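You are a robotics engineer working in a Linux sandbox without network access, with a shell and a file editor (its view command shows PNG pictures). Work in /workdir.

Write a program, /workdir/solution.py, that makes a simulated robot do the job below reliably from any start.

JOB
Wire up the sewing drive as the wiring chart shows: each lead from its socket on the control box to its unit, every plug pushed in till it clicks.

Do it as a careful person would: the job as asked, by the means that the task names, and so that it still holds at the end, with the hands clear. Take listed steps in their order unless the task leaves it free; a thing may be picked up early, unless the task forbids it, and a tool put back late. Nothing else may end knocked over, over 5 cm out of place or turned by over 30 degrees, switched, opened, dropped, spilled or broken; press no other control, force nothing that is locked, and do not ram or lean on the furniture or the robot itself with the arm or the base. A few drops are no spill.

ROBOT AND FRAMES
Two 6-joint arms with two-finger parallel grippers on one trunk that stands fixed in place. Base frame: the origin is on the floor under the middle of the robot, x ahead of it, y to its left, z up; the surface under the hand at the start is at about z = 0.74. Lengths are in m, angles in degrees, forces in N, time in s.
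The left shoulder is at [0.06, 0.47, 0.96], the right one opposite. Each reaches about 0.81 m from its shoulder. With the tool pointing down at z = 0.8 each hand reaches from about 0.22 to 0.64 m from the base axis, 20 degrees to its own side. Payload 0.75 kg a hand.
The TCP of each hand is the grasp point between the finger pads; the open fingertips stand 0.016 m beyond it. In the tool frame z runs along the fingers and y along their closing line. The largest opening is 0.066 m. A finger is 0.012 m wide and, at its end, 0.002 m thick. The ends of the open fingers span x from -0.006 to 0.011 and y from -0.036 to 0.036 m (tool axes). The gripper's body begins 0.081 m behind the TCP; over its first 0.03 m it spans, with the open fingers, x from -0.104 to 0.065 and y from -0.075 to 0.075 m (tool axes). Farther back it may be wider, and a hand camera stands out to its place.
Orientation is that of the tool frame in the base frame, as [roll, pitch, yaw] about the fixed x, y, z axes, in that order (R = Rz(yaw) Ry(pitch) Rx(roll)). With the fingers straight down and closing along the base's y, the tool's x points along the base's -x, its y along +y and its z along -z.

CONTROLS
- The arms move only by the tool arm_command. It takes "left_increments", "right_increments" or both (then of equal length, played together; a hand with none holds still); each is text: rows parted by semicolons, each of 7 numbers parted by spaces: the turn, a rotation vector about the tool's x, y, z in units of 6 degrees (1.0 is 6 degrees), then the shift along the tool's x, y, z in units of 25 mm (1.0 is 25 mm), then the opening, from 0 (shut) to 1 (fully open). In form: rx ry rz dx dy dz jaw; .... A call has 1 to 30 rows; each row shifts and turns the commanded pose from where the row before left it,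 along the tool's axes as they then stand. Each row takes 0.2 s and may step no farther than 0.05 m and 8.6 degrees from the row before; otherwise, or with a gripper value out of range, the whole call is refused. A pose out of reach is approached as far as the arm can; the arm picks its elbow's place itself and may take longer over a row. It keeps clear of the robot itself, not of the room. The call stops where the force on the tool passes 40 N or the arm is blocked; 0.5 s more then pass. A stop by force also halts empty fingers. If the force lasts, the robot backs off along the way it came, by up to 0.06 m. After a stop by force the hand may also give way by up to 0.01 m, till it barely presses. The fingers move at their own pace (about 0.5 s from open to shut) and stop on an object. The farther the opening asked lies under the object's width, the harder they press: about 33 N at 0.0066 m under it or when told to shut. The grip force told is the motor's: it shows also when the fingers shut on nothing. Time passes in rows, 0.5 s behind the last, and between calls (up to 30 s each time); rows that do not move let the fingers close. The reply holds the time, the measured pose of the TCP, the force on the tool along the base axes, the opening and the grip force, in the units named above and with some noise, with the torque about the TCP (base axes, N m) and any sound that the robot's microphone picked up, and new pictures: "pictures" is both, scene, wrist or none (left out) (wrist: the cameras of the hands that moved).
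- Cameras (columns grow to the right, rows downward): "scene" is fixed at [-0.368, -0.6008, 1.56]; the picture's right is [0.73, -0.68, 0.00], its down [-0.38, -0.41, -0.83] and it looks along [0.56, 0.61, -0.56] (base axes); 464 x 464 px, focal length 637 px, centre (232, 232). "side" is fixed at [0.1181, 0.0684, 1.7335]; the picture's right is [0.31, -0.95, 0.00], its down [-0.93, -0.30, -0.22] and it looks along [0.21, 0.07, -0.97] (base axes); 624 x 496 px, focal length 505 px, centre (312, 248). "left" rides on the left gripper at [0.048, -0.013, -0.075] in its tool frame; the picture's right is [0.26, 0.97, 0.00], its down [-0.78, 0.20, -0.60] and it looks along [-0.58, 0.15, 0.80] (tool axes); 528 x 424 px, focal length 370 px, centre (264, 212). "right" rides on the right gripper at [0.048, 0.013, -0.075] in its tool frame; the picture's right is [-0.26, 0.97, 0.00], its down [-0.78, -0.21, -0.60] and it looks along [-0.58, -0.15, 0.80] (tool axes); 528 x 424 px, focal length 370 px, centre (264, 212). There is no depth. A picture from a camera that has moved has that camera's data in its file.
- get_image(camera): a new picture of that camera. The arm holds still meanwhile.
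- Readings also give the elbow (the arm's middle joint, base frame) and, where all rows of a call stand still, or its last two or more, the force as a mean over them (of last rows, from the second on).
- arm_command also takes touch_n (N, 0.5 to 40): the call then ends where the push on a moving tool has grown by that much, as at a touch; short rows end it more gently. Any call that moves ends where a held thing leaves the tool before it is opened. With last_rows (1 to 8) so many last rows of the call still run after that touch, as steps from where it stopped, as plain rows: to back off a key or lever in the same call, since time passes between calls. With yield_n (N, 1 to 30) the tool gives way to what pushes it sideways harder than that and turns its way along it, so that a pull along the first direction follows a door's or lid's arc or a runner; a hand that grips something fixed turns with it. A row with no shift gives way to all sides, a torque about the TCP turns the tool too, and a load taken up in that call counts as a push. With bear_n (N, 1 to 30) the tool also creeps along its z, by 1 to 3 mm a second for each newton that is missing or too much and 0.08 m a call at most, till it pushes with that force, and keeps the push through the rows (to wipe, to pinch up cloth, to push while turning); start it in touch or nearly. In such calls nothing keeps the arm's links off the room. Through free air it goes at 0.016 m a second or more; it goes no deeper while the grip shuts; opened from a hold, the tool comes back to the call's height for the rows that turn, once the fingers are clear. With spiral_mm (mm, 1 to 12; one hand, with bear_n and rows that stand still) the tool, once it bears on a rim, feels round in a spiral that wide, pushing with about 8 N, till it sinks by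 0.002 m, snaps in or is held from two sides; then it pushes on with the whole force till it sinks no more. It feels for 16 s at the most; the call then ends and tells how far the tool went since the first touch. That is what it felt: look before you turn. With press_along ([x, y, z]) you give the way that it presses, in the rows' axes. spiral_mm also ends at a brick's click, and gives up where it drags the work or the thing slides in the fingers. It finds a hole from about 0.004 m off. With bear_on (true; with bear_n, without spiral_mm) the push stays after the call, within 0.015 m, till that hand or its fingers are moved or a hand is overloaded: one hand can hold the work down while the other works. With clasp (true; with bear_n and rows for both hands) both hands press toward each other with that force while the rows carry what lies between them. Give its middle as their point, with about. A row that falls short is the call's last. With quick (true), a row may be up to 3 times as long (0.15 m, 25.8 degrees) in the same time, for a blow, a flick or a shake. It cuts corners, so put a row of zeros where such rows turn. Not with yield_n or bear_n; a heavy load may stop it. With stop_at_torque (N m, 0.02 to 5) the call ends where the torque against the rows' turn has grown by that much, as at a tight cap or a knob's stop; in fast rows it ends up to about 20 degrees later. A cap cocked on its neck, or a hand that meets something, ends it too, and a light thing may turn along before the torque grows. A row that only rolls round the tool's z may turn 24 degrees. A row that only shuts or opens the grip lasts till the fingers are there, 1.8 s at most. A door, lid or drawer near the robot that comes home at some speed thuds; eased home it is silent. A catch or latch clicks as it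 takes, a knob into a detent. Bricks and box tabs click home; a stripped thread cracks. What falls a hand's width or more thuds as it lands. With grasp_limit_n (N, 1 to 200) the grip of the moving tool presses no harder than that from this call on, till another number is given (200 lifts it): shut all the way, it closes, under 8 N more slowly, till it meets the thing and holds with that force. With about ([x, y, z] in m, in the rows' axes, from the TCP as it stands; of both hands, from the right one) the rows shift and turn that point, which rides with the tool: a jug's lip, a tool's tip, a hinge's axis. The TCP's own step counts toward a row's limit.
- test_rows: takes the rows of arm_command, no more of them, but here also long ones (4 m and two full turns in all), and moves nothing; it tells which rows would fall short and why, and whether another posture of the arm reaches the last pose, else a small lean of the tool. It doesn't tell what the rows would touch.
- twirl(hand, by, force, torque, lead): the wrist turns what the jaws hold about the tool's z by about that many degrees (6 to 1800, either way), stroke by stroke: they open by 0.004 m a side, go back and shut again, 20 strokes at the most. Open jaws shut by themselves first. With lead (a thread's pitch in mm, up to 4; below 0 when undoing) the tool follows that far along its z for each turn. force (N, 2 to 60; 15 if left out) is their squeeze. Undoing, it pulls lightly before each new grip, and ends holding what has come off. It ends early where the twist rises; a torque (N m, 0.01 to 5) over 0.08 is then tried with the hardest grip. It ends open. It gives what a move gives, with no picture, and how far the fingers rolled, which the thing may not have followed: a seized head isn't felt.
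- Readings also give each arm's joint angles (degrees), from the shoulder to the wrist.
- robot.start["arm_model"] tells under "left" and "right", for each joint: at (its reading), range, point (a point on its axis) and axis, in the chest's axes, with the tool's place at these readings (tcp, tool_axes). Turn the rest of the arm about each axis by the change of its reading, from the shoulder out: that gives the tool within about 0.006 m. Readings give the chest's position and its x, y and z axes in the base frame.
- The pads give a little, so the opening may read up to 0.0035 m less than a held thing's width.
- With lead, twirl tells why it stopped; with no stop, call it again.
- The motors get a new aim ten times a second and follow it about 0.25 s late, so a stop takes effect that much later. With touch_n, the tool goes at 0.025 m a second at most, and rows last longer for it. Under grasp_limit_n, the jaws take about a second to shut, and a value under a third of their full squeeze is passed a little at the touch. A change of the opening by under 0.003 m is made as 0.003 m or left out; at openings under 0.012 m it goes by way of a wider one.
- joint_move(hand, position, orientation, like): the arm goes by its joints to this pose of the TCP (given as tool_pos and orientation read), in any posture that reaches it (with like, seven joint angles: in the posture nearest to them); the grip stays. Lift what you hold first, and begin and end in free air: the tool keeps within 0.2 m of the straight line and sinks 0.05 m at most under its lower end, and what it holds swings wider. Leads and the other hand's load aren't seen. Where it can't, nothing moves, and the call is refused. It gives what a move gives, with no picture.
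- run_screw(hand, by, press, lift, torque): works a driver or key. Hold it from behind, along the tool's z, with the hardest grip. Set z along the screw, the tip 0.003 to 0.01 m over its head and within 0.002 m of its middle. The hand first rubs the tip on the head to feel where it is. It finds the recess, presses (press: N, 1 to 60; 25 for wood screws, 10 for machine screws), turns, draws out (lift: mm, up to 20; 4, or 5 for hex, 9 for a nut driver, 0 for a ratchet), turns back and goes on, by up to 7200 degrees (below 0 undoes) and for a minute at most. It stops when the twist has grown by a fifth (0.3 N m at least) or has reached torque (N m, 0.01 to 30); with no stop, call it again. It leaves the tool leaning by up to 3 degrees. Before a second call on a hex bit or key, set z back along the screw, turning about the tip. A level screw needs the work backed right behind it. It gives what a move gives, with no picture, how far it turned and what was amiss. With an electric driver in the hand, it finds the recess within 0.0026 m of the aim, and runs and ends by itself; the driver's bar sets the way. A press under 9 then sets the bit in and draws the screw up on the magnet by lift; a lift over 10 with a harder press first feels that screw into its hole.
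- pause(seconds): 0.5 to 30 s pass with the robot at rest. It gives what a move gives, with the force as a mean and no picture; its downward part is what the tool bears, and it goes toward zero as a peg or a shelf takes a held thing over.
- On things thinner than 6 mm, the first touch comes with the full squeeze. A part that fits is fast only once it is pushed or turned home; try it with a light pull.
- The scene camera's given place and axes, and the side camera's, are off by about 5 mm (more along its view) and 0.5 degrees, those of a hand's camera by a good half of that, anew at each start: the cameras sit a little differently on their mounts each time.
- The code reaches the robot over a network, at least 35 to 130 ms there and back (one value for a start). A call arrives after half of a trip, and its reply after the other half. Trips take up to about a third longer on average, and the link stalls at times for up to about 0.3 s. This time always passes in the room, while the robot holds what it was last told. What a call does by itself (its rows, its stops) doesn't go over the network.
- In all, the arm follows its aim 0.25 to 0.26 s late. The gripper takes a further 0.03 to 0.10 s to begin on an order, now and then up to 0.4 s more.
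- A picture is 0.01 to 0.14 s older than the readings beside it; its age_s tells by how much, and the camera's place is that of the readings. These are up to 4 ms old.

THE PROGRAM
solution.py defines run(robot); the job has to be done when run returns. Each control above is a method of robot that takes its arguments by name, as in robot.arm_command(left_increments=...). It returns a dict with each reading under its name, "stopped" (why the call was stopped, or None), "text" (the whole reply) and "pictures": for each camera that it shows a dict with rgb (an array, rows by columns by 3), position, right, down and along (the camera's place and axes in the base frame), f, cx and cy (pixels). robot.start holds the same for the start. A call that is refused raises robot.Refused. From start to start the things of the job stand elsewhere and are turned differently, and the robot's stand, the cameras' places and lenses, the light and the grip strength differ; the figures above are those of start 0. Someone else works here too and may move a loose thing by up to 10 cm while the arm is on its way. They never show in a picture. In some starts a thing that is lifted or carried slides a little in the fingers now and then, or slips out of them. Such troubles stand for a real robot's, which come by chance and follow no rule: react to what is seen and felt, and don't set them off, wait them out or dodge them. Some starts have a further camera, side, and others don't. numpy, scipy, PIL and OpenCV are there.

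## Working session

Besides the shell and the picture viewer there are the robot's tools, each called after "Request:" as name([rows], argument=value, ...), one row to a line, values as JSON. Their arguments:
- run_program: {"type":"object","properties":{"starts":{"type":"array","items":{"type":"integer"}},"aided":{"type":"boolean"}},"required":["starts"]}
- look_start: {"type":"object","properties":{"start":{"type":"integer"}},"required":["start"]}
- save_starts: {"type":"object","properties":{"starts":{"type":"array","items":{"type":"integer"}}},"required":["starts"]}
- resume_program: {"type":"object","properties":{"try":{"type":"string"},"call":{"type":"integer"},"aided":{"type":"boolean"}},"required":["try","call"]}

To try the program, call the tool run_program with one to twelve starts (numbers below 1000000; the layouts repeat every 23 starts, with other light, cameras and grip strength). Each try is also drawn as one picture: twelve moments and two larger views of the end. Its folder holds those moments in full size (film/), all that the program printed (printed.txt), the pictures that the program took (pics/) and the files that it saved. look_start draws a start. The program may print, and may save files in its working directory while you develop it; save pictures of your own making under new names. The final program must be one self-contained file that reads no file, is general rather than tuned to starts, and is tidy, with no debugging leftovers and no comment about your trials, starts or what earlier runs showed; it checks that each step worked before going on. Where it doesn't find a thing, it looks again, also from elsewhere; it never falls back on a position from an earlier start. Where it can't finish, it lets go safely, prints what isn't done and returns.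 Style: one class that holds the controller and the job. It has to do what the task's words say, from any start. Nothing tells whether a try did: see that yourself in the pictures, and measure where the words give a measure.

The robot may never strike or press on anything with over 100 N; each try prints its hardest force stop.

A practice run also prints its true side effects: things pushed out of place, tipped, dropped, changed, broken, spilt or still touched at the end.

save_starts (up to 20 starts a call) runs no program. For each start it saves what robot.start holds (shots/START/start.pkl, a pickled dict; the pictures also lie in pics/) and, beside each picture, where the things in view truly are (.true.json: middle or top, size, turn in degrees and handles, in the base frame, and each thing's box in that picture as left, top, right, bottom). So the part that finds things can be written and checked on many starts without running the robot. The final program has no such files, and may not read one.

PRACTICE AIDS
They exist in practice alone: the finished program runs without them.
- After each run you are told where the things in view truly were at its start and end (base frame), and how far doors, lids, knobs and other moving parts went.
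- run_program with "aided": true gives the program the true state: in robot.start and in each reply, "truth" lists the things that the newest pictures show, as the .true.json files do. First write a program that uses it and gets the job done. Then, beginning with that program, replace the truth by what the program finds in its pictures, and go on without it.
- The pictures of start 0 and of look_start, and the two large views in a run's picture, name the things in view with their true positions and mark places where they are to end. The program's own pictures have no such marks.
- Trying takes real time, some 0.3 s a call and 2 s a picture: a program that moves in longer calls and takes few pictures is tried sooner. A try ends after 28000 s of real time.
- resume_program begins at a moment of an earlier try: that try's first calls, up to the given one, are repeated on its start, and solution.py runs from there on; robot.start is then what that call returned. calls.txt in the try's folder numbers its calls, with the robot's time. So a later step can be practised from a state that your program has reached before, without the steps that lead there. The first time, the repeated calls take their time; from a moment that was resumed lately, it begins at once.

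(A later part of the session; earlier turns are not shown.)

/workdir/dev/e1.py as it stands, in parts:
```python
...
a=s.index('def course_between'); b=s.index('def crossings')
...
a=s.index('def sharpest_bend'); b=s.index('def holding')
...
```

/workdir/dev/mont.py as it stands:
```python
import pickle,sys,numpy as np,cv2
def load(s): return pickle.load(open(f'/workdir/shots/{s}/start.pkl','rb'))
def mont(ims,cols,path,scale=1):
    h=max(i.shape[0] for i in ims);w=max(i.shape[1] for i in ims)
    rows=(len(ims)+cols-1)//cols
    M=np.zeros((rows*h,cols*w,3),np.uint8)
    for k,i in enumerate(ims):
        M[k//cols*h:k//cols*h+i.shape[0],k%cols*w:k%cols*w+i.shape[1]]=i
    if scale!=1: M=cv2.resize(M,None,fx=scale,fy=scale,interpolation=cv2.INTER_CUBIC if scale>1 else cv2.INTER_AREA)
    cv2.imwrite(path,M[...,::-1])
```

View /workdir/runs/037_start101/film.png

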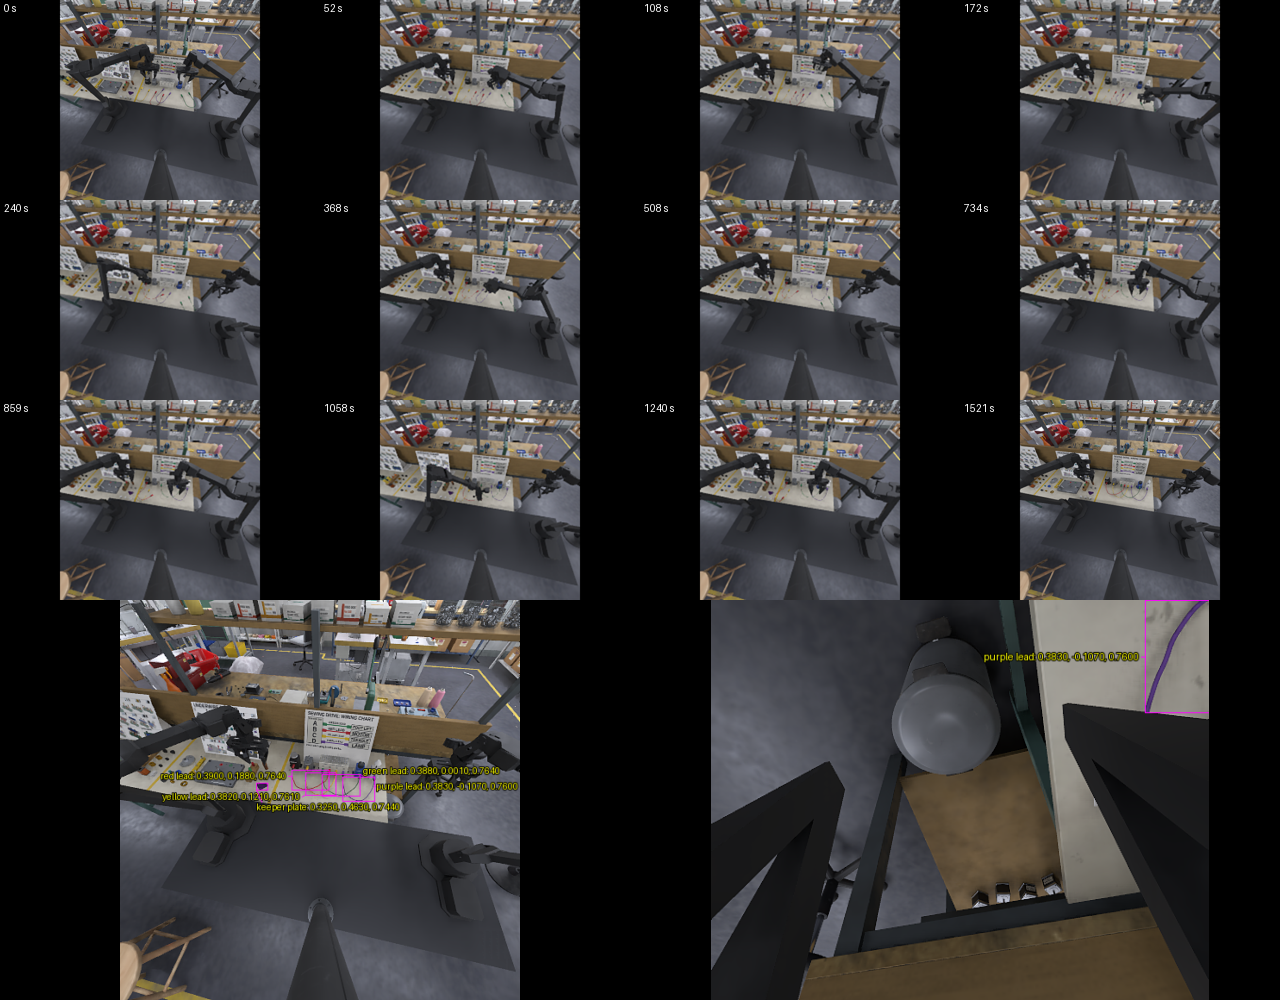

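Request:
run_program(starts=[112,113,114,115,116,117,118,119,120,121,122])

```text
start 112: the program ran to its end; ended at 1103 s after 889 calls; force stops 0; side effects: none; picture: runs/038_start112/film.png
truly, at the start (base frame, m): red lead middle [0.339, 0.177, 0.743]; red plug middle [0.441, 0.237, 0.747], turned -85.0 degrees; red plug middle [0.451, 0.138, 0.747], turned -85.0 degrees; yellow lead middle [0.268, 0.216, 0.744]; yellow plug middle [0.374, 0.273, 0.747], turned -85.0 degrees; yellow plug middle [0.378, 0.174, 0.747], turned -86.0 degrees; green lead middle [0.369, -0.063, 0.743]; green plug middle [0.447, 0.026, 0.747], turned -69.0 degrees; green plug middle [0.489, -0.066, 0.747], turned -66.0 degrees; purple lead middle [0.325, 0.015, 0.744]; purple plug middle [0.421, 0.078, 0.747], turned -85.0 degrees; purple plug middle [0.444, -0.023, 0.747], turned -86.0 degrees; keeper nut middle [0.454, 0.477, 0.749], turned -90.0 degrees; arm handle middle [0.519, 0.533, 0.771], turned -90.0 degrees; keeper plate middle [0.375, 0.513, 0.744], turned -90.0 degrees; keeper nut middle [0.454, 0.533, 0.749], turned -90.0 degrees
truly, at the end (base frame, m): red lead middle [0.44, 0.233, 0.761]; red plug middle [0.531, 0.349, 0.782], turned -88.0 degrees; red plug middle [0.532, 0.121, 0.782], turned -90.0 degrees; yellow lead middle [0.432, 0.17, 0.761]; yellow plug middle [0.532, 0.26, 0.782], turned -90.0 degrees; yellow plug middle [0.533, 0.079, 0.782], turned -89.0 degrees; green lead middle [0.439, 0.052, 0.764]; green plug middle [0.532, 0.163, 0.782], turned -90.0 degrees; green plug middle [0.532, -0.06, 0.783], turned -89.0 degrees; purple lead middle [0.432, -0.057, 0.763]; purple plug middle [0.533, 0.037, 0.782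], turned -89.0 degrees; purple plug middle [0.533, -0.15, 0.782], turned -90.0 degrees; guide roller middle [0.304, 0.487, 0.747], turned -90.0 degrees; guide roller middle [0.304, 0.545, 0.747], turned -90.0 degrees; keeper plate middle [0.375, 0.513, 0.744], turned -90.0 degrees; keeper nut middle [0.454, 0.477, 0.749], turned -90.0 degrees

start 113: the program ran to its end; ended at 1778 s after 1412 calls; force stops 0; side effects: none; picture: runs/038_start113/film.png
truly, at the start (base frame, m): red lead middle [0.252, 0.135, 0.743]; red plug middle [0.37, 0.147, 0.747], turned -109.0 degrees; red plug middle [0.337, 0.052, 0.748], turned -110.0 degrees; yellow lead middle [0.325, 0.284, 0.743]; yellow plug middle [0.416, 0.361, 0.747], turned -74.0 degrees; yellow plug middle [0.443, 0.265, 0.747], turned -74.0 degrees; green lead middle [0.317, -0.053, 0.744]; green plug middle [0.404, 0.028, 0.748], turned -70.0 degrees; green plug middle [0.436, -0.067, 0.747], turned -74.0 degrees; purple lead middle [0.334, 0.023, 0.743]; purple plug middle [0.44, 0.078, 0.747], turned -88.0 degrees; purple plug middle [0.444, -0.023, 0.747], turned -88.0 degrees; wiring chart middle [0.669, 0.1, 0.873], turned -90.0 degrees; keeper nut middle [0.404, 0.477, 0.749], turned -90.0 degrees; guide roller middle [0.254, 0.487, 0.747], turned -90.0 degrees; keeper plate middle [0.325, 0.513, 0.744], turned -90.0 degrees
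truly, at the end (base frame, m): red lead middle [0.39, 0.234, 0.759]; red plug middle [0.482, 0.349, 0.781], turned -88.0 degrees; red plug middle [0.483, 0.121, 0.782], turned -90.0 degrees; yellow lead middle [0.39, 0.155, 0.763]; yellow plug middle [0.483, 0.26, 0.782], turned -92.0 degrees; yellow plug middle [0.483, 0.079, 0.781], turned -90.0 degrees; green lead middle [0.388, 0.051, 0.763]; green plug middle [0.483, 0.162, 0.782], turned -89.0 degrees; green plug middle [0.483, -0.06, 0.782], turned -89.0 degrees; purple lead middle [0.382, -0.057, 0.762]; purple plug middle [0.482, 0.036, 0.783], turned -88.0 degrees; purple plug middle [0.483, -0.15, 0.782], turned -91.0 degrees; guide roller middle [0.254, 0.487, 0.747], turned -90.0 degrees; keeper nut middle [0.404, 0.477, 0.749], turned -90.0 degrees; keeper plate middle [0.325, 0.513, 0.744], turned -90.0 degrees; guide roller middle [0.254, 0.545, 0.747], turned -90.0 degrees

start 114: the program ran to its end; ended at 1089 s after 910 calls; force stops 0; side effects: none; picture: runs/038_start114/film.png
truly, at the start (base frame, m): red lead middle [0.365, 0.153, 0.743]; red plug middle [0.469, 0.207, 0.747], turned -87.0 degrees; red plug middle [0.477, 0.107, 0.747], turned -87.0 degrees; yellow lead middle [0.344, 0.312, 0.743]; yellow plug middle [0.419, 0.405, 0.747], turned -63.0 degrees; yellow plug middle [0.463, 0.316, 0.747], turned -63.0 degrees; green lead middle [0.292, 0.032, 0.745]; green plug middle [0.412, 0.022, 0.748], turned -117.0 degrees; green plug middle [0.36, -0.066, 0.747], turned -122.0 degrees; purple lead middle [0.389, 0.09, 0.744]; purple plug middle [0.489, 0.153, 0.747], turned -81.0 degrees; purple plug middle [0.503, 0.063, 0.747], turned -79.0 degrees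; guide roller middle [0.304, 0.487, 0.747], turned -90.0 degrees; keeper nut middle [0.454, 0.477, 0.749], turned -90.0 degrees; keeper plate middle [0.375, 0.513, 0.744], turned -90.0 degrees; keeper nut middle [0.454, 0.533, 0.749], turned -90.0 degrees
truly, at the end (base frame, m): red lead middle [0.441, 0.234, 0.76]; red plug middle [0.533, 0.349, 0.782], turned -88.0 degrees; red plug middle [0.533, 0.121, 0.782], turned -89.0 degrees; yellow lead middle [0.432, 0.168, 0.762]; yellow plug middle [0.533, 0.26, 0.782], turned -89.0 degrees; yellow plug middle [0.533, 0.079, 0.782], turned -90.0 degrees; green lead middle [0.439, 0.051, 0.763]; green plug middle [0.532, 0.163, 0.782], turned -90.0 degrees; green plug middle [0.532, -0.061, 0.782], turned -88.0 degrees; purple lead middle [0.433, -0.058, 0.759]; purple plug middle [0.532, 0.037, 0.781], turned -90.0 degrees; purple plug middle [0.532, -0.15, 0.781], turned -91.0 degrees; guide roller middle [0.304, 0.487, 0.747], turned -90.0 degrees; keeper plate middle [0.375, 0.513, 0.744], turned -90.0 degrees; keeper nut middle [0.454, 0.477, 0.749], turned -90.0 degrees; keeper nut middle [0.454, 0.533, 0.749], turned -90.0 degrees

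start 115: the program ran to its end; ended at 1198 s after 950 calls; force stops 0; side effects: none; picture: runs/038_start115/film.png
truly, at the start (base frame, m): red lead middle [0.286, 0.145, 0.743]; red plug middle [0.375, 0.224, 0.747], turned -73.0 degrees; red plug middle [0.404, 0.128, 0.747], turned -73.0 degrees; yellow lead middle [0.297, 0.316, 0.743]; yellow plug middle [0.38, 0.402, 0.747], turned -69.0 degrees; yellow plug middle [0.416, 0.309, 0.747], turned -69.0 degrees; green lead middle [0.281, -0.197, 0.743]; green plug middle [0.344, -0.095, 0.747], turned -57.0 degrees; green plug middle [0.399, -0.179, 0.747], turned -57.0 degrees; purple lead middle [0.341, -0.034, 0.743]; purple plug middle [0.403, 0.063, 0.747], turned -53.0 degrees; purple plug middle [0.463, -0.016, 0.747], turned -53.0 degrees; keeper nut middle [0.404, 0.477, 0.749], turned -90.0 degrees; arm handle middle [0.469, 0.533, 0.771], turned -90.0 degrees; keeper plate middle [0.325, 0.513, 0.744], turned -90.0 degrees; keeper nut middle [0.404, 0.533, 0.749], turned -90.0 degrees
truly, at the end (base frame, m): red lead middle [0.39, 0.234, 0.761]; red plug middle [0.481, 0.35, 0.782], turned -89.0 degrees; red plug middle [0.483, 0.121, 0.782], turned -91.0 degrees; yellow lead middle [0.382, 0.168, 0.76]; yellow plug middle [0.482, 0.26, 0.782], turned -89.0 degrees; yellow plug middle [0.483, 0.079, 0.782], turned -91.0 degrees; green lead middle [0.387, 0.052, 0.763]; green plug middle [0.482, 0.162, 0.782], turned -88.0 degrees; purple lead middle [0.383, -0.05, 0.762]; purple plug middle [0.482, 0.037, 0.782], turned -91.0 degrees; purple plug middle [0.482, -0.15, 0.782], turned -90.0 degrees; keeper nut middle [0.404, 0.477, 0.749], turned -90.0 degrees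; keeper plate middle [0.325, 0.513, 0.744], turned -90.0 degrees; keeper nut middle [0.404, 0.533, 0.749], turned -90.0 degrees; black lock pin middle [0.365, 0.603, 0.771], turned -90.0 degrees; arm handle middle [0.469, 0.533, 0.771], turned -90.0 degrees

start 116: the program ran to its end; ended at 1506 s after 1194 calls; force stops 0; side effects: none; picture: runs/038_start116/film.png
truly, at the start (base frame, m): red lead middle [0.33, -0.071, 0.743]; red plug middle [0.417, 0.009, 0.747], turned -71.0 degrees; red plug middle [0.447, -0.082, 0.747], turned -69.0 degrees; yellow lead middle [0.293, 0.195, 0.743]; yellow plug middle [0.365, 0.291, 0.747], turned -62.0 degrees; yellow plug middle [0.412, 0.202, 0.747], turned -62.0 degrees; green lead middle [0.342, -0.294, 0.743]; green plug middle [0.415, -0.2, 0.747], turned -63.0 degrees; green plug middle [0.461, -0.289, 0.747], turned -63.0 degrees; purple lead middle [0.305, -0.161, 0.747]; purple plug middle [0.393, -0.088, 0.747], turned 144.0 degrees; purple plug middle [0.388, -0.158, 0.748], turned 75.0 degrees; wiring chart middle [0.675, 0.023, 0.873], turned -90.0 degrees; guide roller middle [0.254, 0.387, 0.747], turned -90.0 degrees
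truly, at the end (base frame, m): red lead middle [0.39, 0.134, 0.761]; red plug middle [0.482, 0.249, 0.782], turned -88.0 degrees; red plug middle [0.483, 0.021, 0.782], turned -91.0 degrees; yellow lead middle [0.382, 0.069, 0.762]; yellow plug middle [0.483, 0.16, 0.782], turned -89.0 degrees; yellow plug middle [0.483, -0.021, 0.782], turned -90.0 degrees; green lead middle [0.388, -0.05, 0.763]; green plug middle [0.481, 0.063, 0.782], turned -90.0 degrees; green plug middle [0.482, -0.16, 0.783], turned -90.0 degrees; purple lead middle [0.385, -0.145, 0.77]; purple plug middle [0.483, -0.064, 0.782], turned -89.0 degrees; purple plug middle [0.482, -0.249, 0.781], turned 88.0 degrees; guide roller middle [0.254, 0.387, 0.747], turned -90.0 degrees; guide roller middle [0.254, 0.445, 0.747], turned -90.0 degrees; keeper plate middle [0.325, 0.413, 0.744], turned -90.0 degrees; keeper nut middle [0.404, 0.377, 0.749], turned -90.0 degrees

start 117: the program ran to its end; ended at 974 s after 838 calls; force stops 0; side effects: none; picture: runs/038_start117/film.png
truly, at the start (base frame, m): red lead middle [0.268, 0.039, 0.744]; red plug middle [0.384, 0.06, 0.747], turned -104.0 degrees; red plug middle [0.361, -0.035, 0.747], turned -106.0 degrees; yellow lead middle [0.307, 0.15, 0.743]; yellow plug middle [0.389, 0.237, 0.747], turned -68.0 degrees; yellow plug middle [0.427, 0.145, 0.747], turned -68.0 degrees; green lead middle [0.313, -0.256, 0.743]; green plug middle [0.427, -0.222, 0.747], turned -98.0 degrees; green plug middle [0.413, -0.321, 0.747], turned -98.0 degrees; purple lead middle [0.328, -0.025, 0.743]; purple plug middle [0.445, -0.046, 0.747], turned -125.0 degrees; purple plug middle [0.388, -0.128, 0.747], turned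 -125.0 degrees; keeper nut middle [0.404, 0.327, 0.749], turned -90.0 degrees; guide roller middle [0.254, 0.337, 0.747], turned -90.0 degrees; wiring chart middle [0.675, -0.059, 0.873], turned -88.0 degrees; keeper plate middle [0.325, 0.363, 0.744], turned -90.0 degrees
truly, at the end (base frame, m): red lead middle [0.39, 0.085, 0.76]; red plug middle [0.483, 0.2, 0.781], turned -89.0 degrees; red plug middle [0.482, -0.029, 0.782], turned -91.0 degrees; yellow lead middle [0.382, 0.018, 0.764]; yellow plug middle [0.483, 0.11, 0.782], turned -90.0 degrees; yellow plug middle [0.482, -0.071, 0.782], turned -89.0 degrees; green lead middle [0.388, -0.098, 0.765]; green plug middle [0.483, 0.013, 0.782], turned -89.0 degrees; green plug middle [0.482, -0.21, 0.782], turned -90.0 degrees; purple lead middle [0.383, -0.208, 0.76]; purple plug middle [0.482, -0.114, 0.782], turned -88.0 degrees; purple plug middle [0.482, -0.3, 0.781], turned -90.0 degrees; black lock pin middle [0.365, 0.453, 0.771], turned -90.0 degrees; guide roller middle [0.254, 0.337, 0.747], turned -90.0 degrees; guide roller middle [0.254, 0.395, 0.747], turned -90.0 degrees; keeper plate middle [0.325, 0.363, 0.744], turned -90.0 degrees

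start 118: the program ran to its end; ended at 1038 s after 829 calls; force stops 0; side effects: none; picture: runs/038_start118/film.png
truly, at the start (base frame, m): red lead middle [0.272, 0.054, 0.743]; red plug middle [0.376, 0.11, 0.747], turned -86.0 degrees; red plug middle [0.383, 0.011, 0.747], turned -86.0 degrees; yellow lead middle [0.264, 0.309, 0.743]; yellow plug middle [0.381, 0.286, 0.747], turned -126.0 degrees; yellow plug middle [0.322, 0.205, 0.747], turned -126.0 degrees; green lead middle [0.265, -0.141, 0.744]; green plug middle [0.365, -0.077, 0.747], turned -83.0 degrees; green plug middle [0.379, -0.176, 0.747], turned -82.0 degrees; purple lead middle [0.269, -0.08, 0.743]; purple plug middle [0.381, -0.041, 0.747], turned -96.0 degrees; purple plug middle [0.372, -0.14, 0.747], turned -96.0 degrees; keeper nut middle [0.354, 0.377, 0.749], turned -90.0 degrees; wiring chart middle [0.622, -0.003, 0.873], turned -91.0 degrees; guide roller middle [0.204, 0.387, 0.747], turned -90.0 degrees; keeper plate middle [0.275, 0.413, 0.744], turned -90.0 degrees
truly, at the end (base frame, m): red lead middle [0.34, 0.135, 0.76]; red plug middle [0.431, 0.249, 0.782], turned -88.0 degrees; red plug middle [0.433, 0.021, 0.782], turned -91.0 degrees; yellow lead middle [0.332, 0.069, 0.761]; yellow plug middle [0.433, 0.16, 0.782], turned -89.0 degrees; yellow plug middle [0.432, -0.021, 0.782], turned -89.0 degrees; green lead middle [0.339, -0.049, 0.763]; green plug middle [0.433, 0.063, 0.782], turned -89.0 degrees; green plug middle [0.433, -0.161, 0.782], turned -88.0 degrees; purple lead middle [0.332, -0.157, 0.761]; purple plug middle [0.432, -0.064, 0.782], turned -88.0 degrees; purple plug middle [0.432, -0.25, 0.782], turned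 -91.0 degrees; keeper nut middle [0.354, 0.377, 0.749], turned -90.0 degrees; keeper plate middle [0.275, 0.413, 0.744], turned -90.0 degrees; black lock pin middle [0.315, 0.503, 0.771], turned -90.0 degrees; guide roller middle [0.204, 0.387, 0.747], turned -90.0 degrees

start 119: the program ran to its end; ended at 988 s after 772 calls; force stops 0; side effects: none; picture: runs/038_start119/film.png
truly, at the start (base frame, m): red lead middle [0.306, 0.026, 0.744]; red plug middle [0.388, 0.111, 0.747], turned -66.0 degrees; red plug middle [0.425, 0.022, 0.747], turned -71.0 degrees; yellow lead middle [0.307, 0.243, 0.743]; yellow plug middle [0.421, 0.28, 0.747], turned -97.0 degrees; yellow plug middle [0.409, 0.181, 0.747], turned -97.0 degrees; green lead middle [0.288, -0.136, 0.743]; green plug middle [0.382, -0.062, 0.747], turned -77.0 degrees; green plug middle [0.405, -0.159, 0.747], turned -77.0 degrees; purple lead middle [0.382, 0.002, 0.743]; purple plug middle [0.482, 0.069, 0.747], turned -81.0 degrees; purple plug middle [0.497, -0.031, 0.747], turned -81.0 degrees; keeper nut middle [0.454, 0.477, 0.749], turned -90.0 degrees; guide roller middle [0.304, 0.487, 0.747], turned -90.0 degrees; keeper plate middle [0.375, 0.513, 0.744], turned -90.0 degrees; keeper nut middle [0.454, 0.533, 0.749], turned -90.0 degrees
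truly, at the end (base frame, m): red lead middle [0.441, 0.233, 0.76]; red plug middle [0.533, 0.349, 0.782], turned -88.0 degrees; red plug middle [0.533, 0.121, 0.782], turned -89.0 degrees; yellow lead middle [0.432, 0.17, 0.76]; yellow plug middle [0.533, 0.26, 0.782], turned -89.0 degrees; yellow plug middle [0.533, 0.079, 0.782], turned -91.0 degrees; green lead middle [0.438, 0.051, 0.762]; green plug middle [0.532, 0.162, 0.782], turned -88.0 degrees; green plug middle [0.533, -0.06, 0.782], turned -89.0 degrees; purple lead middle [0.432, -0.061, 0.76]; purple plug middle [0.532, 0.037, 0.782], turned -91.0 degrees; purple plug middle [0.531, -0.15, 0.781], turned -91.0 degrees; guide roller middle [0.304, 0.487, 0.747], turned -90.0 degrees; keeper plate middle [0.375, 0.513, 0.744], turned -90.0 degrees; keeper nut middle [0.454, 0.477, 0.749], turned -90.0 degrees; keeper nut middle [0.454, 0.533, 0.749], turned -90.0 degrees

start 120: the program ran to its end; ended at 1359 s after 1090 calls; force stops 0; side effects: none; picture: runs/038_start120/film.png
truly, at the start (base frame, m): red lead middle [0.338, -0.029, 0.743]; red plug middle [0.437, 0.036, 0.747], turned -81.0 degrees; red plug middle [0.452, -0.062, 0.747], turned -81.0 degrees; yellow lead middle [0.34, 0.192, 0.743]; yellow plug middle [0.453, 0.231, 0.747], turned -96.0 degrees; yellow plug middle [0.443, 0.131, 0.747], turned -96.0 degrees; green lead middle [0.249, -0.194, 0.743]; green plug middle [0.369, -0.19, 0.747], turned -113.0 degrees; green plug middle [0.33, -0.282, 0.747], turned -113.0 degrees; purple lead middle [0.266, -0.065, 0.744]; purple plug middle [0.376, -0.018, 0.747], turned -90.0 degrees; purple plug middle [0.373, -0.116, 0.747], turned -91.0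 degrees; keeper nut middle [0.404, 0.377, 0.749], turned -90.0 degrees; guide roller middle [0.254, 0.387, 0.747], turned -90.0 degrees; keeper plate middle [0.325, 0.413, 0.744], turned -90.0 degrees; wiring chart middle [0.673, -0.106, 0.873], turned -91.0 degrees
truly, at the end (base frame, m): red lead middle [0.389, 0.135, 0.764]; red plug middle [0.483, 0.25, 0.782], turned -89.0 degrees; red plug middle [0.483, 0.022, 0.782], turned -92.0 degrees; yellow lead middle [0.382, 0.07, 0.76]; yellow plug middle [0.483, 0.16, 0.782], turned -89.0 degrees; yellow plug middle [0.482, -0.021, 0.781], turned -90.0 degrees; green lead middle [0.388, -0.048, 0.765]; green plug middle [0.482, 0.063, 0.782], turned -90.0 degrees; green plug middle [0.482, -0.16, 0.782], turned -89.0 degrees; purple lead middle [0.383, -0.16, 0.76]; purple plug middle [0.483, -0.063, 0.782], turned -91.0 degrees; purple plug middle [0.482, -0.25, 0.781], turned -90.0 degrees; guide roller middle [0.254, 0.387, 0.747], turned -90.0 degrees; keeper plate middle [0.325, 0.413, 0.744], turned -90.0 degrees; black lock pin middle [0.365, 0.503, 0.771], turned -90.0 degrees; keeper nut middle [0.404, 0.377, 0.749], turned -90.0 degrees

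start 121: the program ran to its end; ended at 1118 s after 901 calls; force stops 0; side effects: none; picture: runs/038_start121/film.png
truly, at the start (base frame, m): red lead middle [0.31, 0.03, 0.743]; red plug middle [0.425, 0.059, 0.747], turned -100.0 degrees; red plug middle [0.407, -0.039, 0.747], turned -100.0 degrees; yellow lead middle [0.263, 0.19, 0.743]; yellow plug middle [0.38, 0.216, 0.747], turned -102.0 degrees; yellow plug middle [0.359, 0.118, 0.747], turned -102.0 degrees; green lead middle [0.31, -0.166, 0.744]; green plug middle [0.435, -0.132, 0.747], turned -96.0 degrees; green plug middle [0.397, -0.235, 0.747], turned -97.0 degrees; purple lead middle [0.287, -0.155, 0.743]; purple plug middle [0.381, -0.082, 0.747], turned -77.0 degrees; purple plug middle [0.402, -0.174, 0.747], turned -74.0 degrees; guide roller middle [0.254, 0.337, 0.747], turned -90.0 degrees; keeper nut middle [0.404, 0.327, 0.749], turned -90.0 degrees; keeper plate middle [0.325, 0.363, 0.744], turned -90.0 degrees; guide roller middle [0.254, 0.395, 0.747], turned -90.0 degrees
truly, at the end (base frame, m): red lead middle [0.39, 0.085, 0.759]; red plug middle [0.483, 0.2, 0.782], turned -89.0 degrees; red plug middle [0.482, -0.029, 0.781], turned -91.0 degrees; yellow lead middle [0.382, 0.021, 0.76]; yellow plug middle [0.483, 0.11, 0.782], turned -91.0 degrees; yellow plug middle [0.482, -0.071, 0.782], turned -91.0 degrees; green lead middle [0.389, -0.105, 0.765]; green plug middle [0.483, 0.013, 0.782], turned -89.0 degrees; green plug middle [0.483, -0.21, 0.782], turned -90.0 degrees; purple lead middle [0.383, -0.207, 0.76]; purple plug middle [0.483, -0.113, 0.782], turned -89.0 degrees; purple plug middle [0.483, -0.3, 0.782], turned -90.0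 degrees; black lock pin middle [0.365, 0.453, 0.771], turned -90.0 degrees; guide roller middle [0.254, 0.337, 0.747], turned -90.0 degrees; guide roller middle [0.254, 0.395, 0.747], turned -90.0 degrees; keeper plate middle [0.325, 0.363, 0.744], turned -90.0 degrees

start 122: the program ran to its end; ended at 1187 s after 931 calls; force stops 0; side effects: none; picture: runs/038_start122/film.png
truly, at the start (base frame, m): red lead middle [0.397, 0.163, 0.743]; red plug middle [0.506, 0.21, 0.747], turned -92.0 degrees; red plug middle [0.503, 0.109, 0.747], turned -91.0 degrees; yellow lead middle [0.378, 0.081, 0.744]; yellow plug middle [0.461, 0.163, 0.747], turned -72.0 degrees; yellow plug middle [0.498, 0.07, 0.747], turned -70.0 degrees; green lead middle [0.287, -0.097, 0.745]; green plug middle [0.403, -0.081, 0.747], turned -109.0 degrees; green plug middle [0.378, -0.174, 0.747], turned -105.0 degrees; purple lead middle [0.322, 0.003, 0.745]; purple plug middle [0.42, 0.062, 0.747], turned -84.0 degrees; purple plug middle [0.439, -0.028, 0.747], turned -82.0 degrees; guide roller middle [0.304, 0.387, 0.747], turned -90.0 degrees; keeper nut middle [0.454, 0.377, 0.749], turned -90.0 degrees; keeper plate middle [0.375, 0.413, 0.744], turned -90.0 degrees; guide roller middle [0.304, 0.445, 0.747], turned -90.0 degrees
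truly, at the end (base frame, m): red lead middle [0.44, 0.134, 0.763]; red plug middle [0.533, 0.25, 0.782], turned -89.0 degrees; red plug middle [0.533, 0.021, 0.782], turned -91.0 degrees; yellow lead middle [0.432, 0.068, 0.761]; yellow plug middle [0.533, 0.16, 0.782], turned -91.0 degrees; yellow plug middle [0.531, -0.021, 0.782], turned -90.0 degrees; green lead middle [0.444, -0.037, 0.767]; green plug middle [0.532, 0.063, 0.781], turned -89.0 degrees; green plug middle [0.531, -0.16, 0.783], turned -92.0 degrees; purple lead middle [0.433, -0.157, 0.76]; purple plug middle [0.532, -0.064, 0.782], turned -88.0 degrees; purple plug middle [0.532, -0.25, 0.781], turned -91.0 degrees; guide roller middle [0.304, 0.387, 0.747], turned -90.0 degrees; guide roller middle [0.304, 0.445, 0.747], turned -90.0 degrees; keeper plate middle [0.375, 0.413, 0.744], turned -90.0 degrees; guide roller middle [0.304, 0.503, 0.747], turned -90.0 degrees
```

```bash
cd /workdir; for d in runs/038_*; do echo "$d: $(wc -c < $d/printed.txt) bytes printed; clicks: $(grep -ci click $d/calls.txt) thuds: $(grep -ci thud $d/calls.txt)"; done; tail -40 runs/038_start115/calls.txt | cut -c1-200; ls runs/038_start115/pics | grep png | tail -20; ls runs/038_start116/pics | grep png | tail -20; ls runs/038_start115/film
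```

```text
runs/038_start112: 0 bytes printed; clicks: 0 thuds: 0
runs/038_start113: 0 bytes printed; clicks: 0 thuds: 0
runs/038_start114: 0 bytes printed; clicks: 0 thuds: 0
runs/038_start115: 0 bytes printed; clicks: 0 thuds: 0
runs/038_start116: 0 bytes printed; clicks: 0 thuds: 0
runs/038_start117: 0 bytes printed; clicks: 0 thuds: 0
runs/038_start118: 0 bytes printed; clicks: 0 thuds: 0
runs/038_start119: 0 bytes printed; clicks: 0 thuds: 0
runs/038_start120: 0 bytes printed; clicks: 0 thuds: 0
runs/038_start121: 0 bytes printed; clicks: 0 thuds: 0
runs/038_start122: 0 bytes printed; clicks: 0 thuds: 0
911 1151.8 s arm_command
912 1152.7 s arm_command
913 1153.5 s arm_command
914 1154.3 s arm_command
915 1155.2 s arm_command
916 1156.0 s arm_command
917 1156.9 s arm_command
918 1157.7 s arm_command
919 1158.5 s arm_command
920 1159.4 s arm_command
921 1160.2 s arm_command
922 1161.0 s arm_command
923 1161.9 s arm_command
924 1162.7 s arm_command
925 1163.6 s arm_command
926 1164.8 s arm_command
927 1166.2 s arm_command
928 1167.2 s arm_command
929 1168.6 s arm_command
930 1170.5 s arm_command
931 1172.8 s arm_command
932 1176.0 s arm_command
933 1179.7 s arm_command
934 1179.8 s get_image
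935 1181.0 s arm_command
936 1181.1 s get_image
937 1182.5 s arm_command
938 1182.6 s get_image
939 1183.8 s arm_command
940 1183.9 s get_image
941 1185.2 s arm_command
942 1185.4 s get_image
943 1186.9 s arm_command
944 1187.0 s get_image
945 1189.5 s arm_command
946 1192.4 s arm_command
947 1192.5 s get_image
948 1194.1 s arm_command
949 1194.2 s get_image
950 1197.5 s arm_command
874_right.png
876_right.png
879_left.png
881_left.png
885_left.png
896_left.png
905_left.png
932_left.png
934_left.png
937_right.png
939_right.png
942_right.png
944_right.png
948_right.png
960_right.png
968_right.png
992_left.png
994_left.png
996_left.png
998_left.png
886_left.png
888_left.png
891_right.png
893_right.png
896_left.png
901_left.png
912_left.png
921_left.png
948_left.png
950_left.png
953_right.png
955_right.png
959_left.png
961_left.png
964_right.png
966_right.png
969_right.png
973_right.png
984_right.png
992_right.png
00_0s.png
01_38s.png
02_76s.png
03_148s.png
04_207s.png
05_287s.png
06_395s.png
07_542s.png
08_708s.png
09_877s.png
10_1027s.png
11_1198s.png
```

View /workdir/runs/038_start115/film.png

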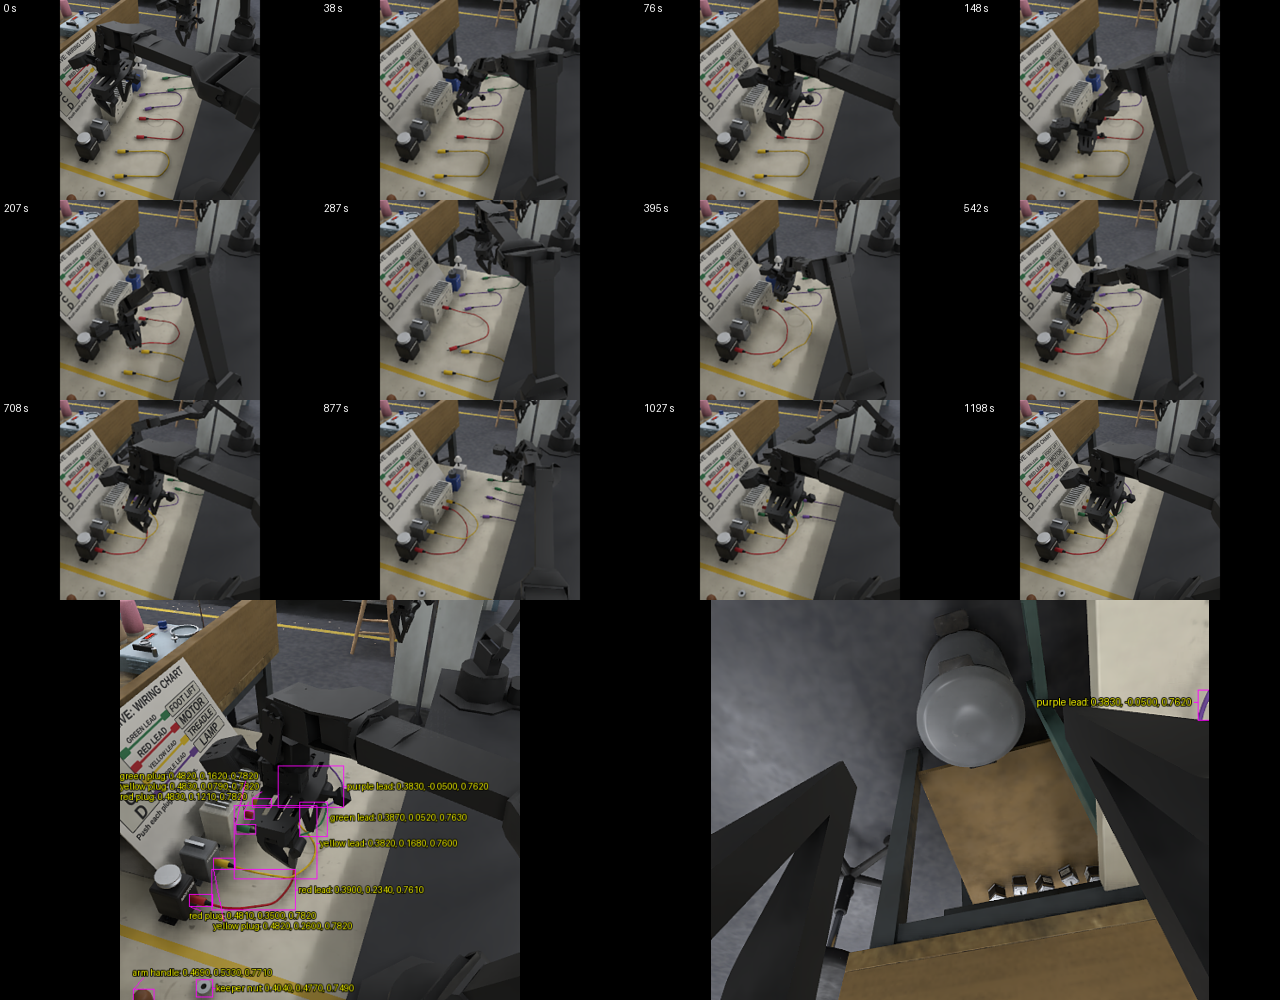

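```bash
cd /workdir; python3 - <<'E'
import glob, cv2, numpy as np, os
rows=[]
for s in (115,116):
    fs=sorted(glob.glob(f'runs/038_start{s}/pics/*.png'), key=lambda f:int(os.path.basename(f).split('_')[0]))
    fs=[f for f in fs if 'left' in f or 'right' in f][-8:]
    print([os.path.basename(f) for f in fs])
    ims=[]
    for f in fs:
        im=cv2.resize(cv2.imread(f),(440,353)); cv2.putText(im,f'{s} '+os.path.basename(f),(5,20),0,0.6,(0,255,255),2); ims.append(im)
    rows+= [np.hstack(ims[:4]),np.hstack(ims[4:])]
cv2.imwrite('v/a.png',np.vstack(rows))
E
```

```text
['992_left.png', '994_left.png', '996_left.png', '998_left.png', '1000_left.png', '1002_left.png', '1005_right.png', '1007_right.png']
['1239_left.png', '1241_left.png', '1243_left.png', '1245_left.png', '1248_right.png', '1250_right.png', '1252_right.png', '1254_right.png']
```

View /workdir/v/a.png

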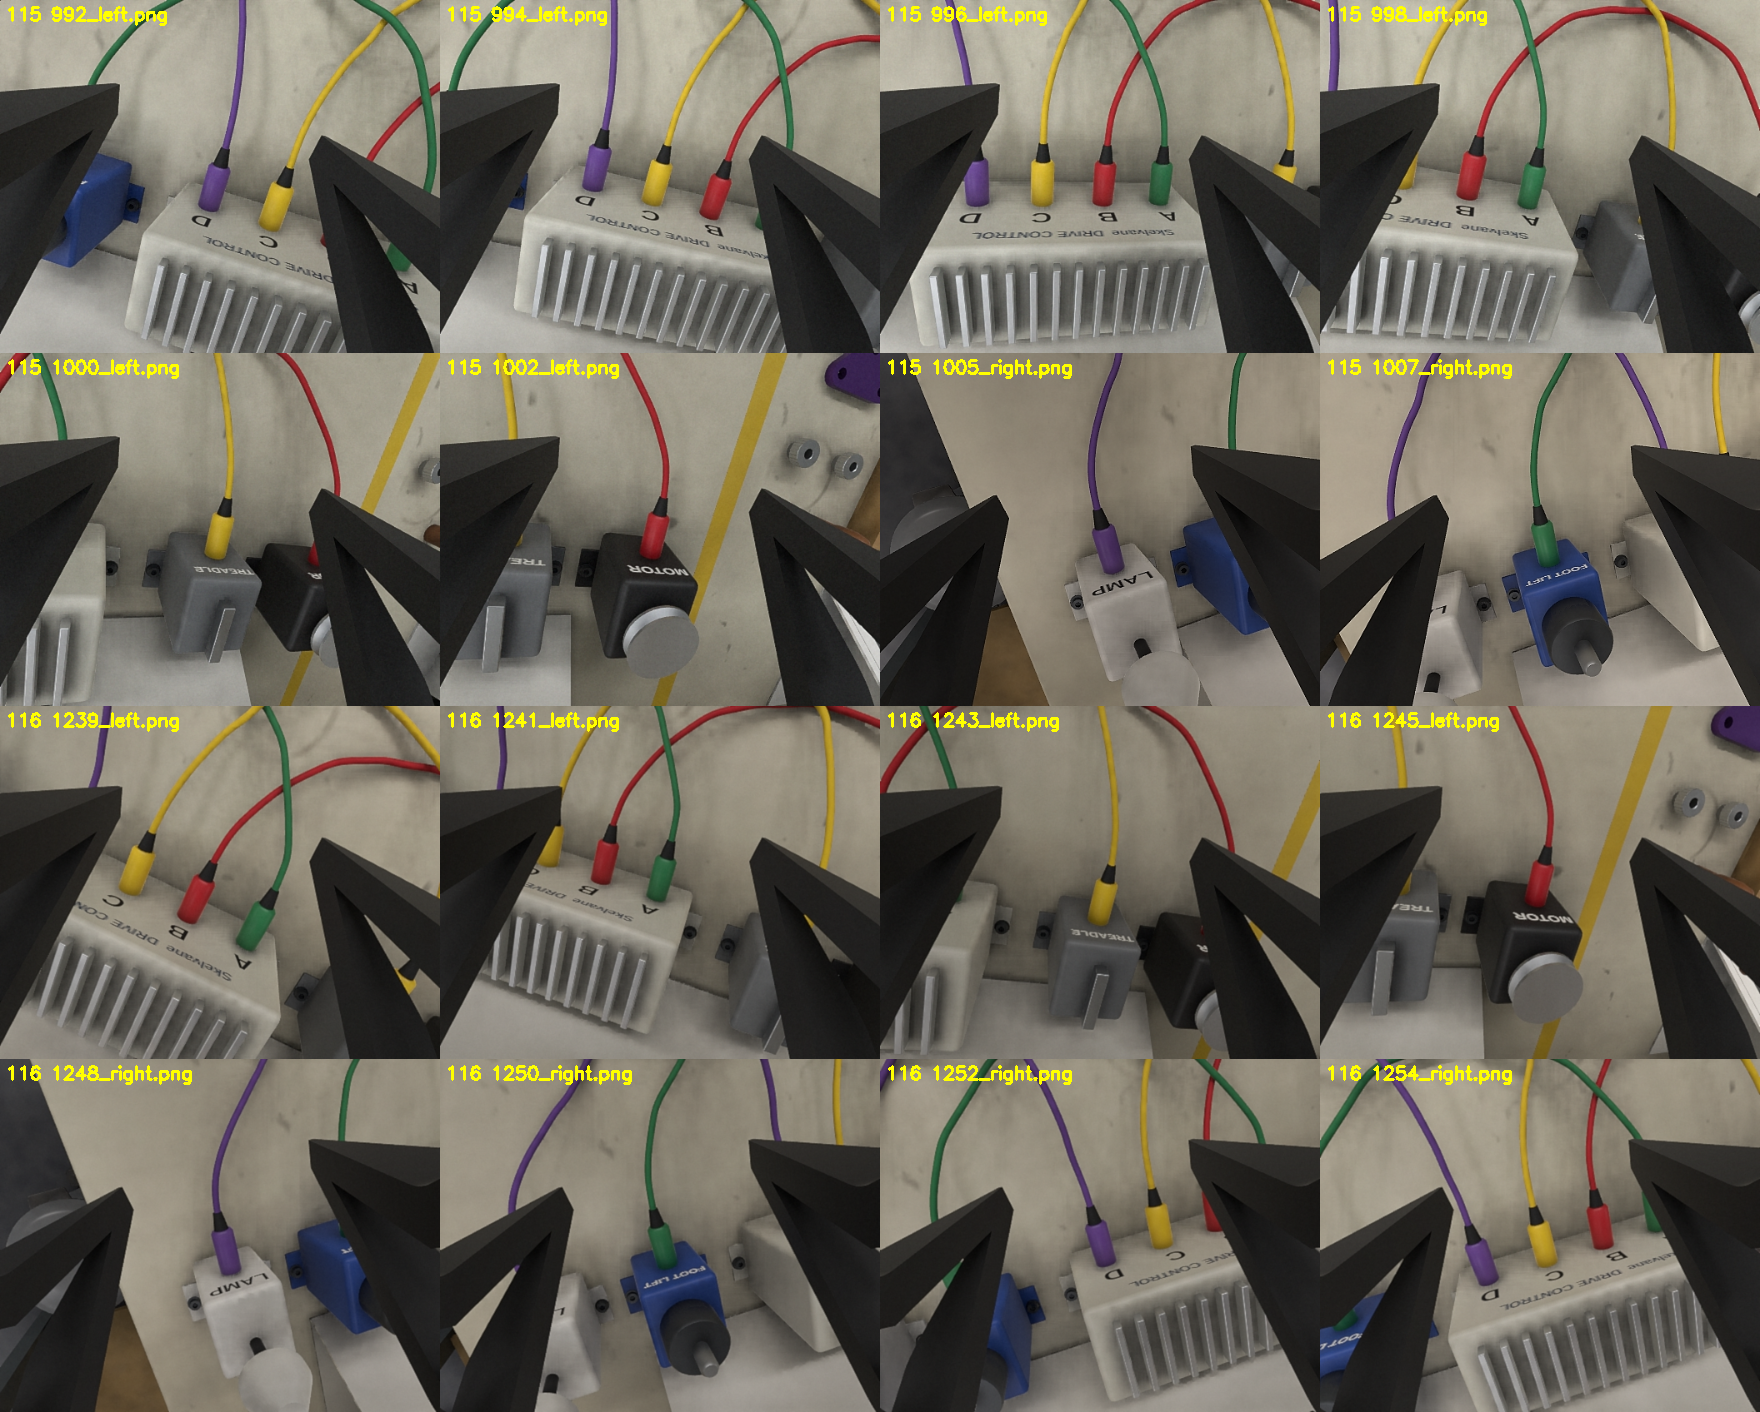

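```bash
cd /workdir/dev; cat top2.py | head -60; ls; ls ../runs/038_start113/pics | grep -c png
```

```text
# top2.py run cols idx... : top views from the saved pics of a plain run
import sys,glob,json,numpy as np,cv2
from PIL import Image
from mont import *
run=sys.argv[1]; F=sorted(glob.glob(f'../runs/{run}/pics/*.json'),key=lambda f:int(f.split('/')[-1].split('_')[0]))
V=[(f,json.load(open(f))) for f in F if not f.split('/')[-1].startswith('000') and 'true' not in f]
G=[];cur=[]
for f,c in V[21:]:
    if c['position'][2]>1.06: cur.append((f,c))
    elif cur: G.append(cur); cur=[]
print(len(G),[(g[0][0].split('/')[-1].split('_')[0],len(g)) for g in G])
ims=[]; fx,ry=float(sys.argv[3]),float(sys.argv[4])
for k in eval('['+sys.argv[5]+']'):
    X,Y=np.meshgrid(fx+.03-np.arange(0,340)*.001,ry+.35-np.arange(700)*.001,indexing='ij'); P=np.dstack([X,Y,np.full(X.shape,.75)])
    im=np.zeros(X.shape+(3,),np.uint8); best=np.zeros(X.shape)
    for f,c in G[k][:8]:
        rgb=np.array(Image.open(f[:-5]+'.png').convert('RGB')); L=(P-c['position'])@np.array([c['right'],c['down'],c['along']]).T
        px=(L[...,:2]/L[...,2:]*c['f']+[c['cx'],c['cy']]).astype(np.float32); s=cv2.remap(rgb,px[...,0],px[...,1],1)
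        ok=cv2.remap((cv2.blur(rgb.max(axis=2),(15,15))>75).astype(np.uint8),px[...,0],px[...,1],0)
        w=(ok+.01*s.any(axis=2))/(1+np.linalg.norm(P[...,:2]-c['position'][:2],axis=-1)); m=w>best; best[m]=w[m]; im[m]=s[m]
    cv2.putText(im,f'{k}',(5,332),0,.9,(255,255,0),2); ims.append(im)
mont(ims,int(sys.argv[2]),'/workdir/v/a.png',min(1,1560/700/int(sys.argv[2])))
__pycache__
base.py
cal
cal2.py
cal3.py
cal4.py
ch1.py
ch2.py
ch3.py
ch4.py
cm.py
cmp.py
cords.pkl
cords.py
cords2.py
cords3.py
crop.py
ctl.py
e1.py
e2.py
e3.py
e4.py
ed.py
edge.py
ex.py
ex2.py
fing.py
fitm.py
fo.py
fshape.py
harness.py
lay.py
lg.sh
mont.py
plan.py
plot.py
rect.py
sew.py
sew_v1.py
sew_v10.py
sew_v11.py
sew_v2.py
sew_v3.py
sew_v4.py
sew_v5.py
sew_v6.py
sew_v7.py
sew_v7b.py
sew_v8.py
sew_v9.py
sfm.py
show.py
show2.py
stiff.py
stub.py
stub_chart.py
stub_fault.py
sumry.py
sv.py
t.py
t2.py
t3.py
top.py
top2.py
tr.py
tsock.py
288
```

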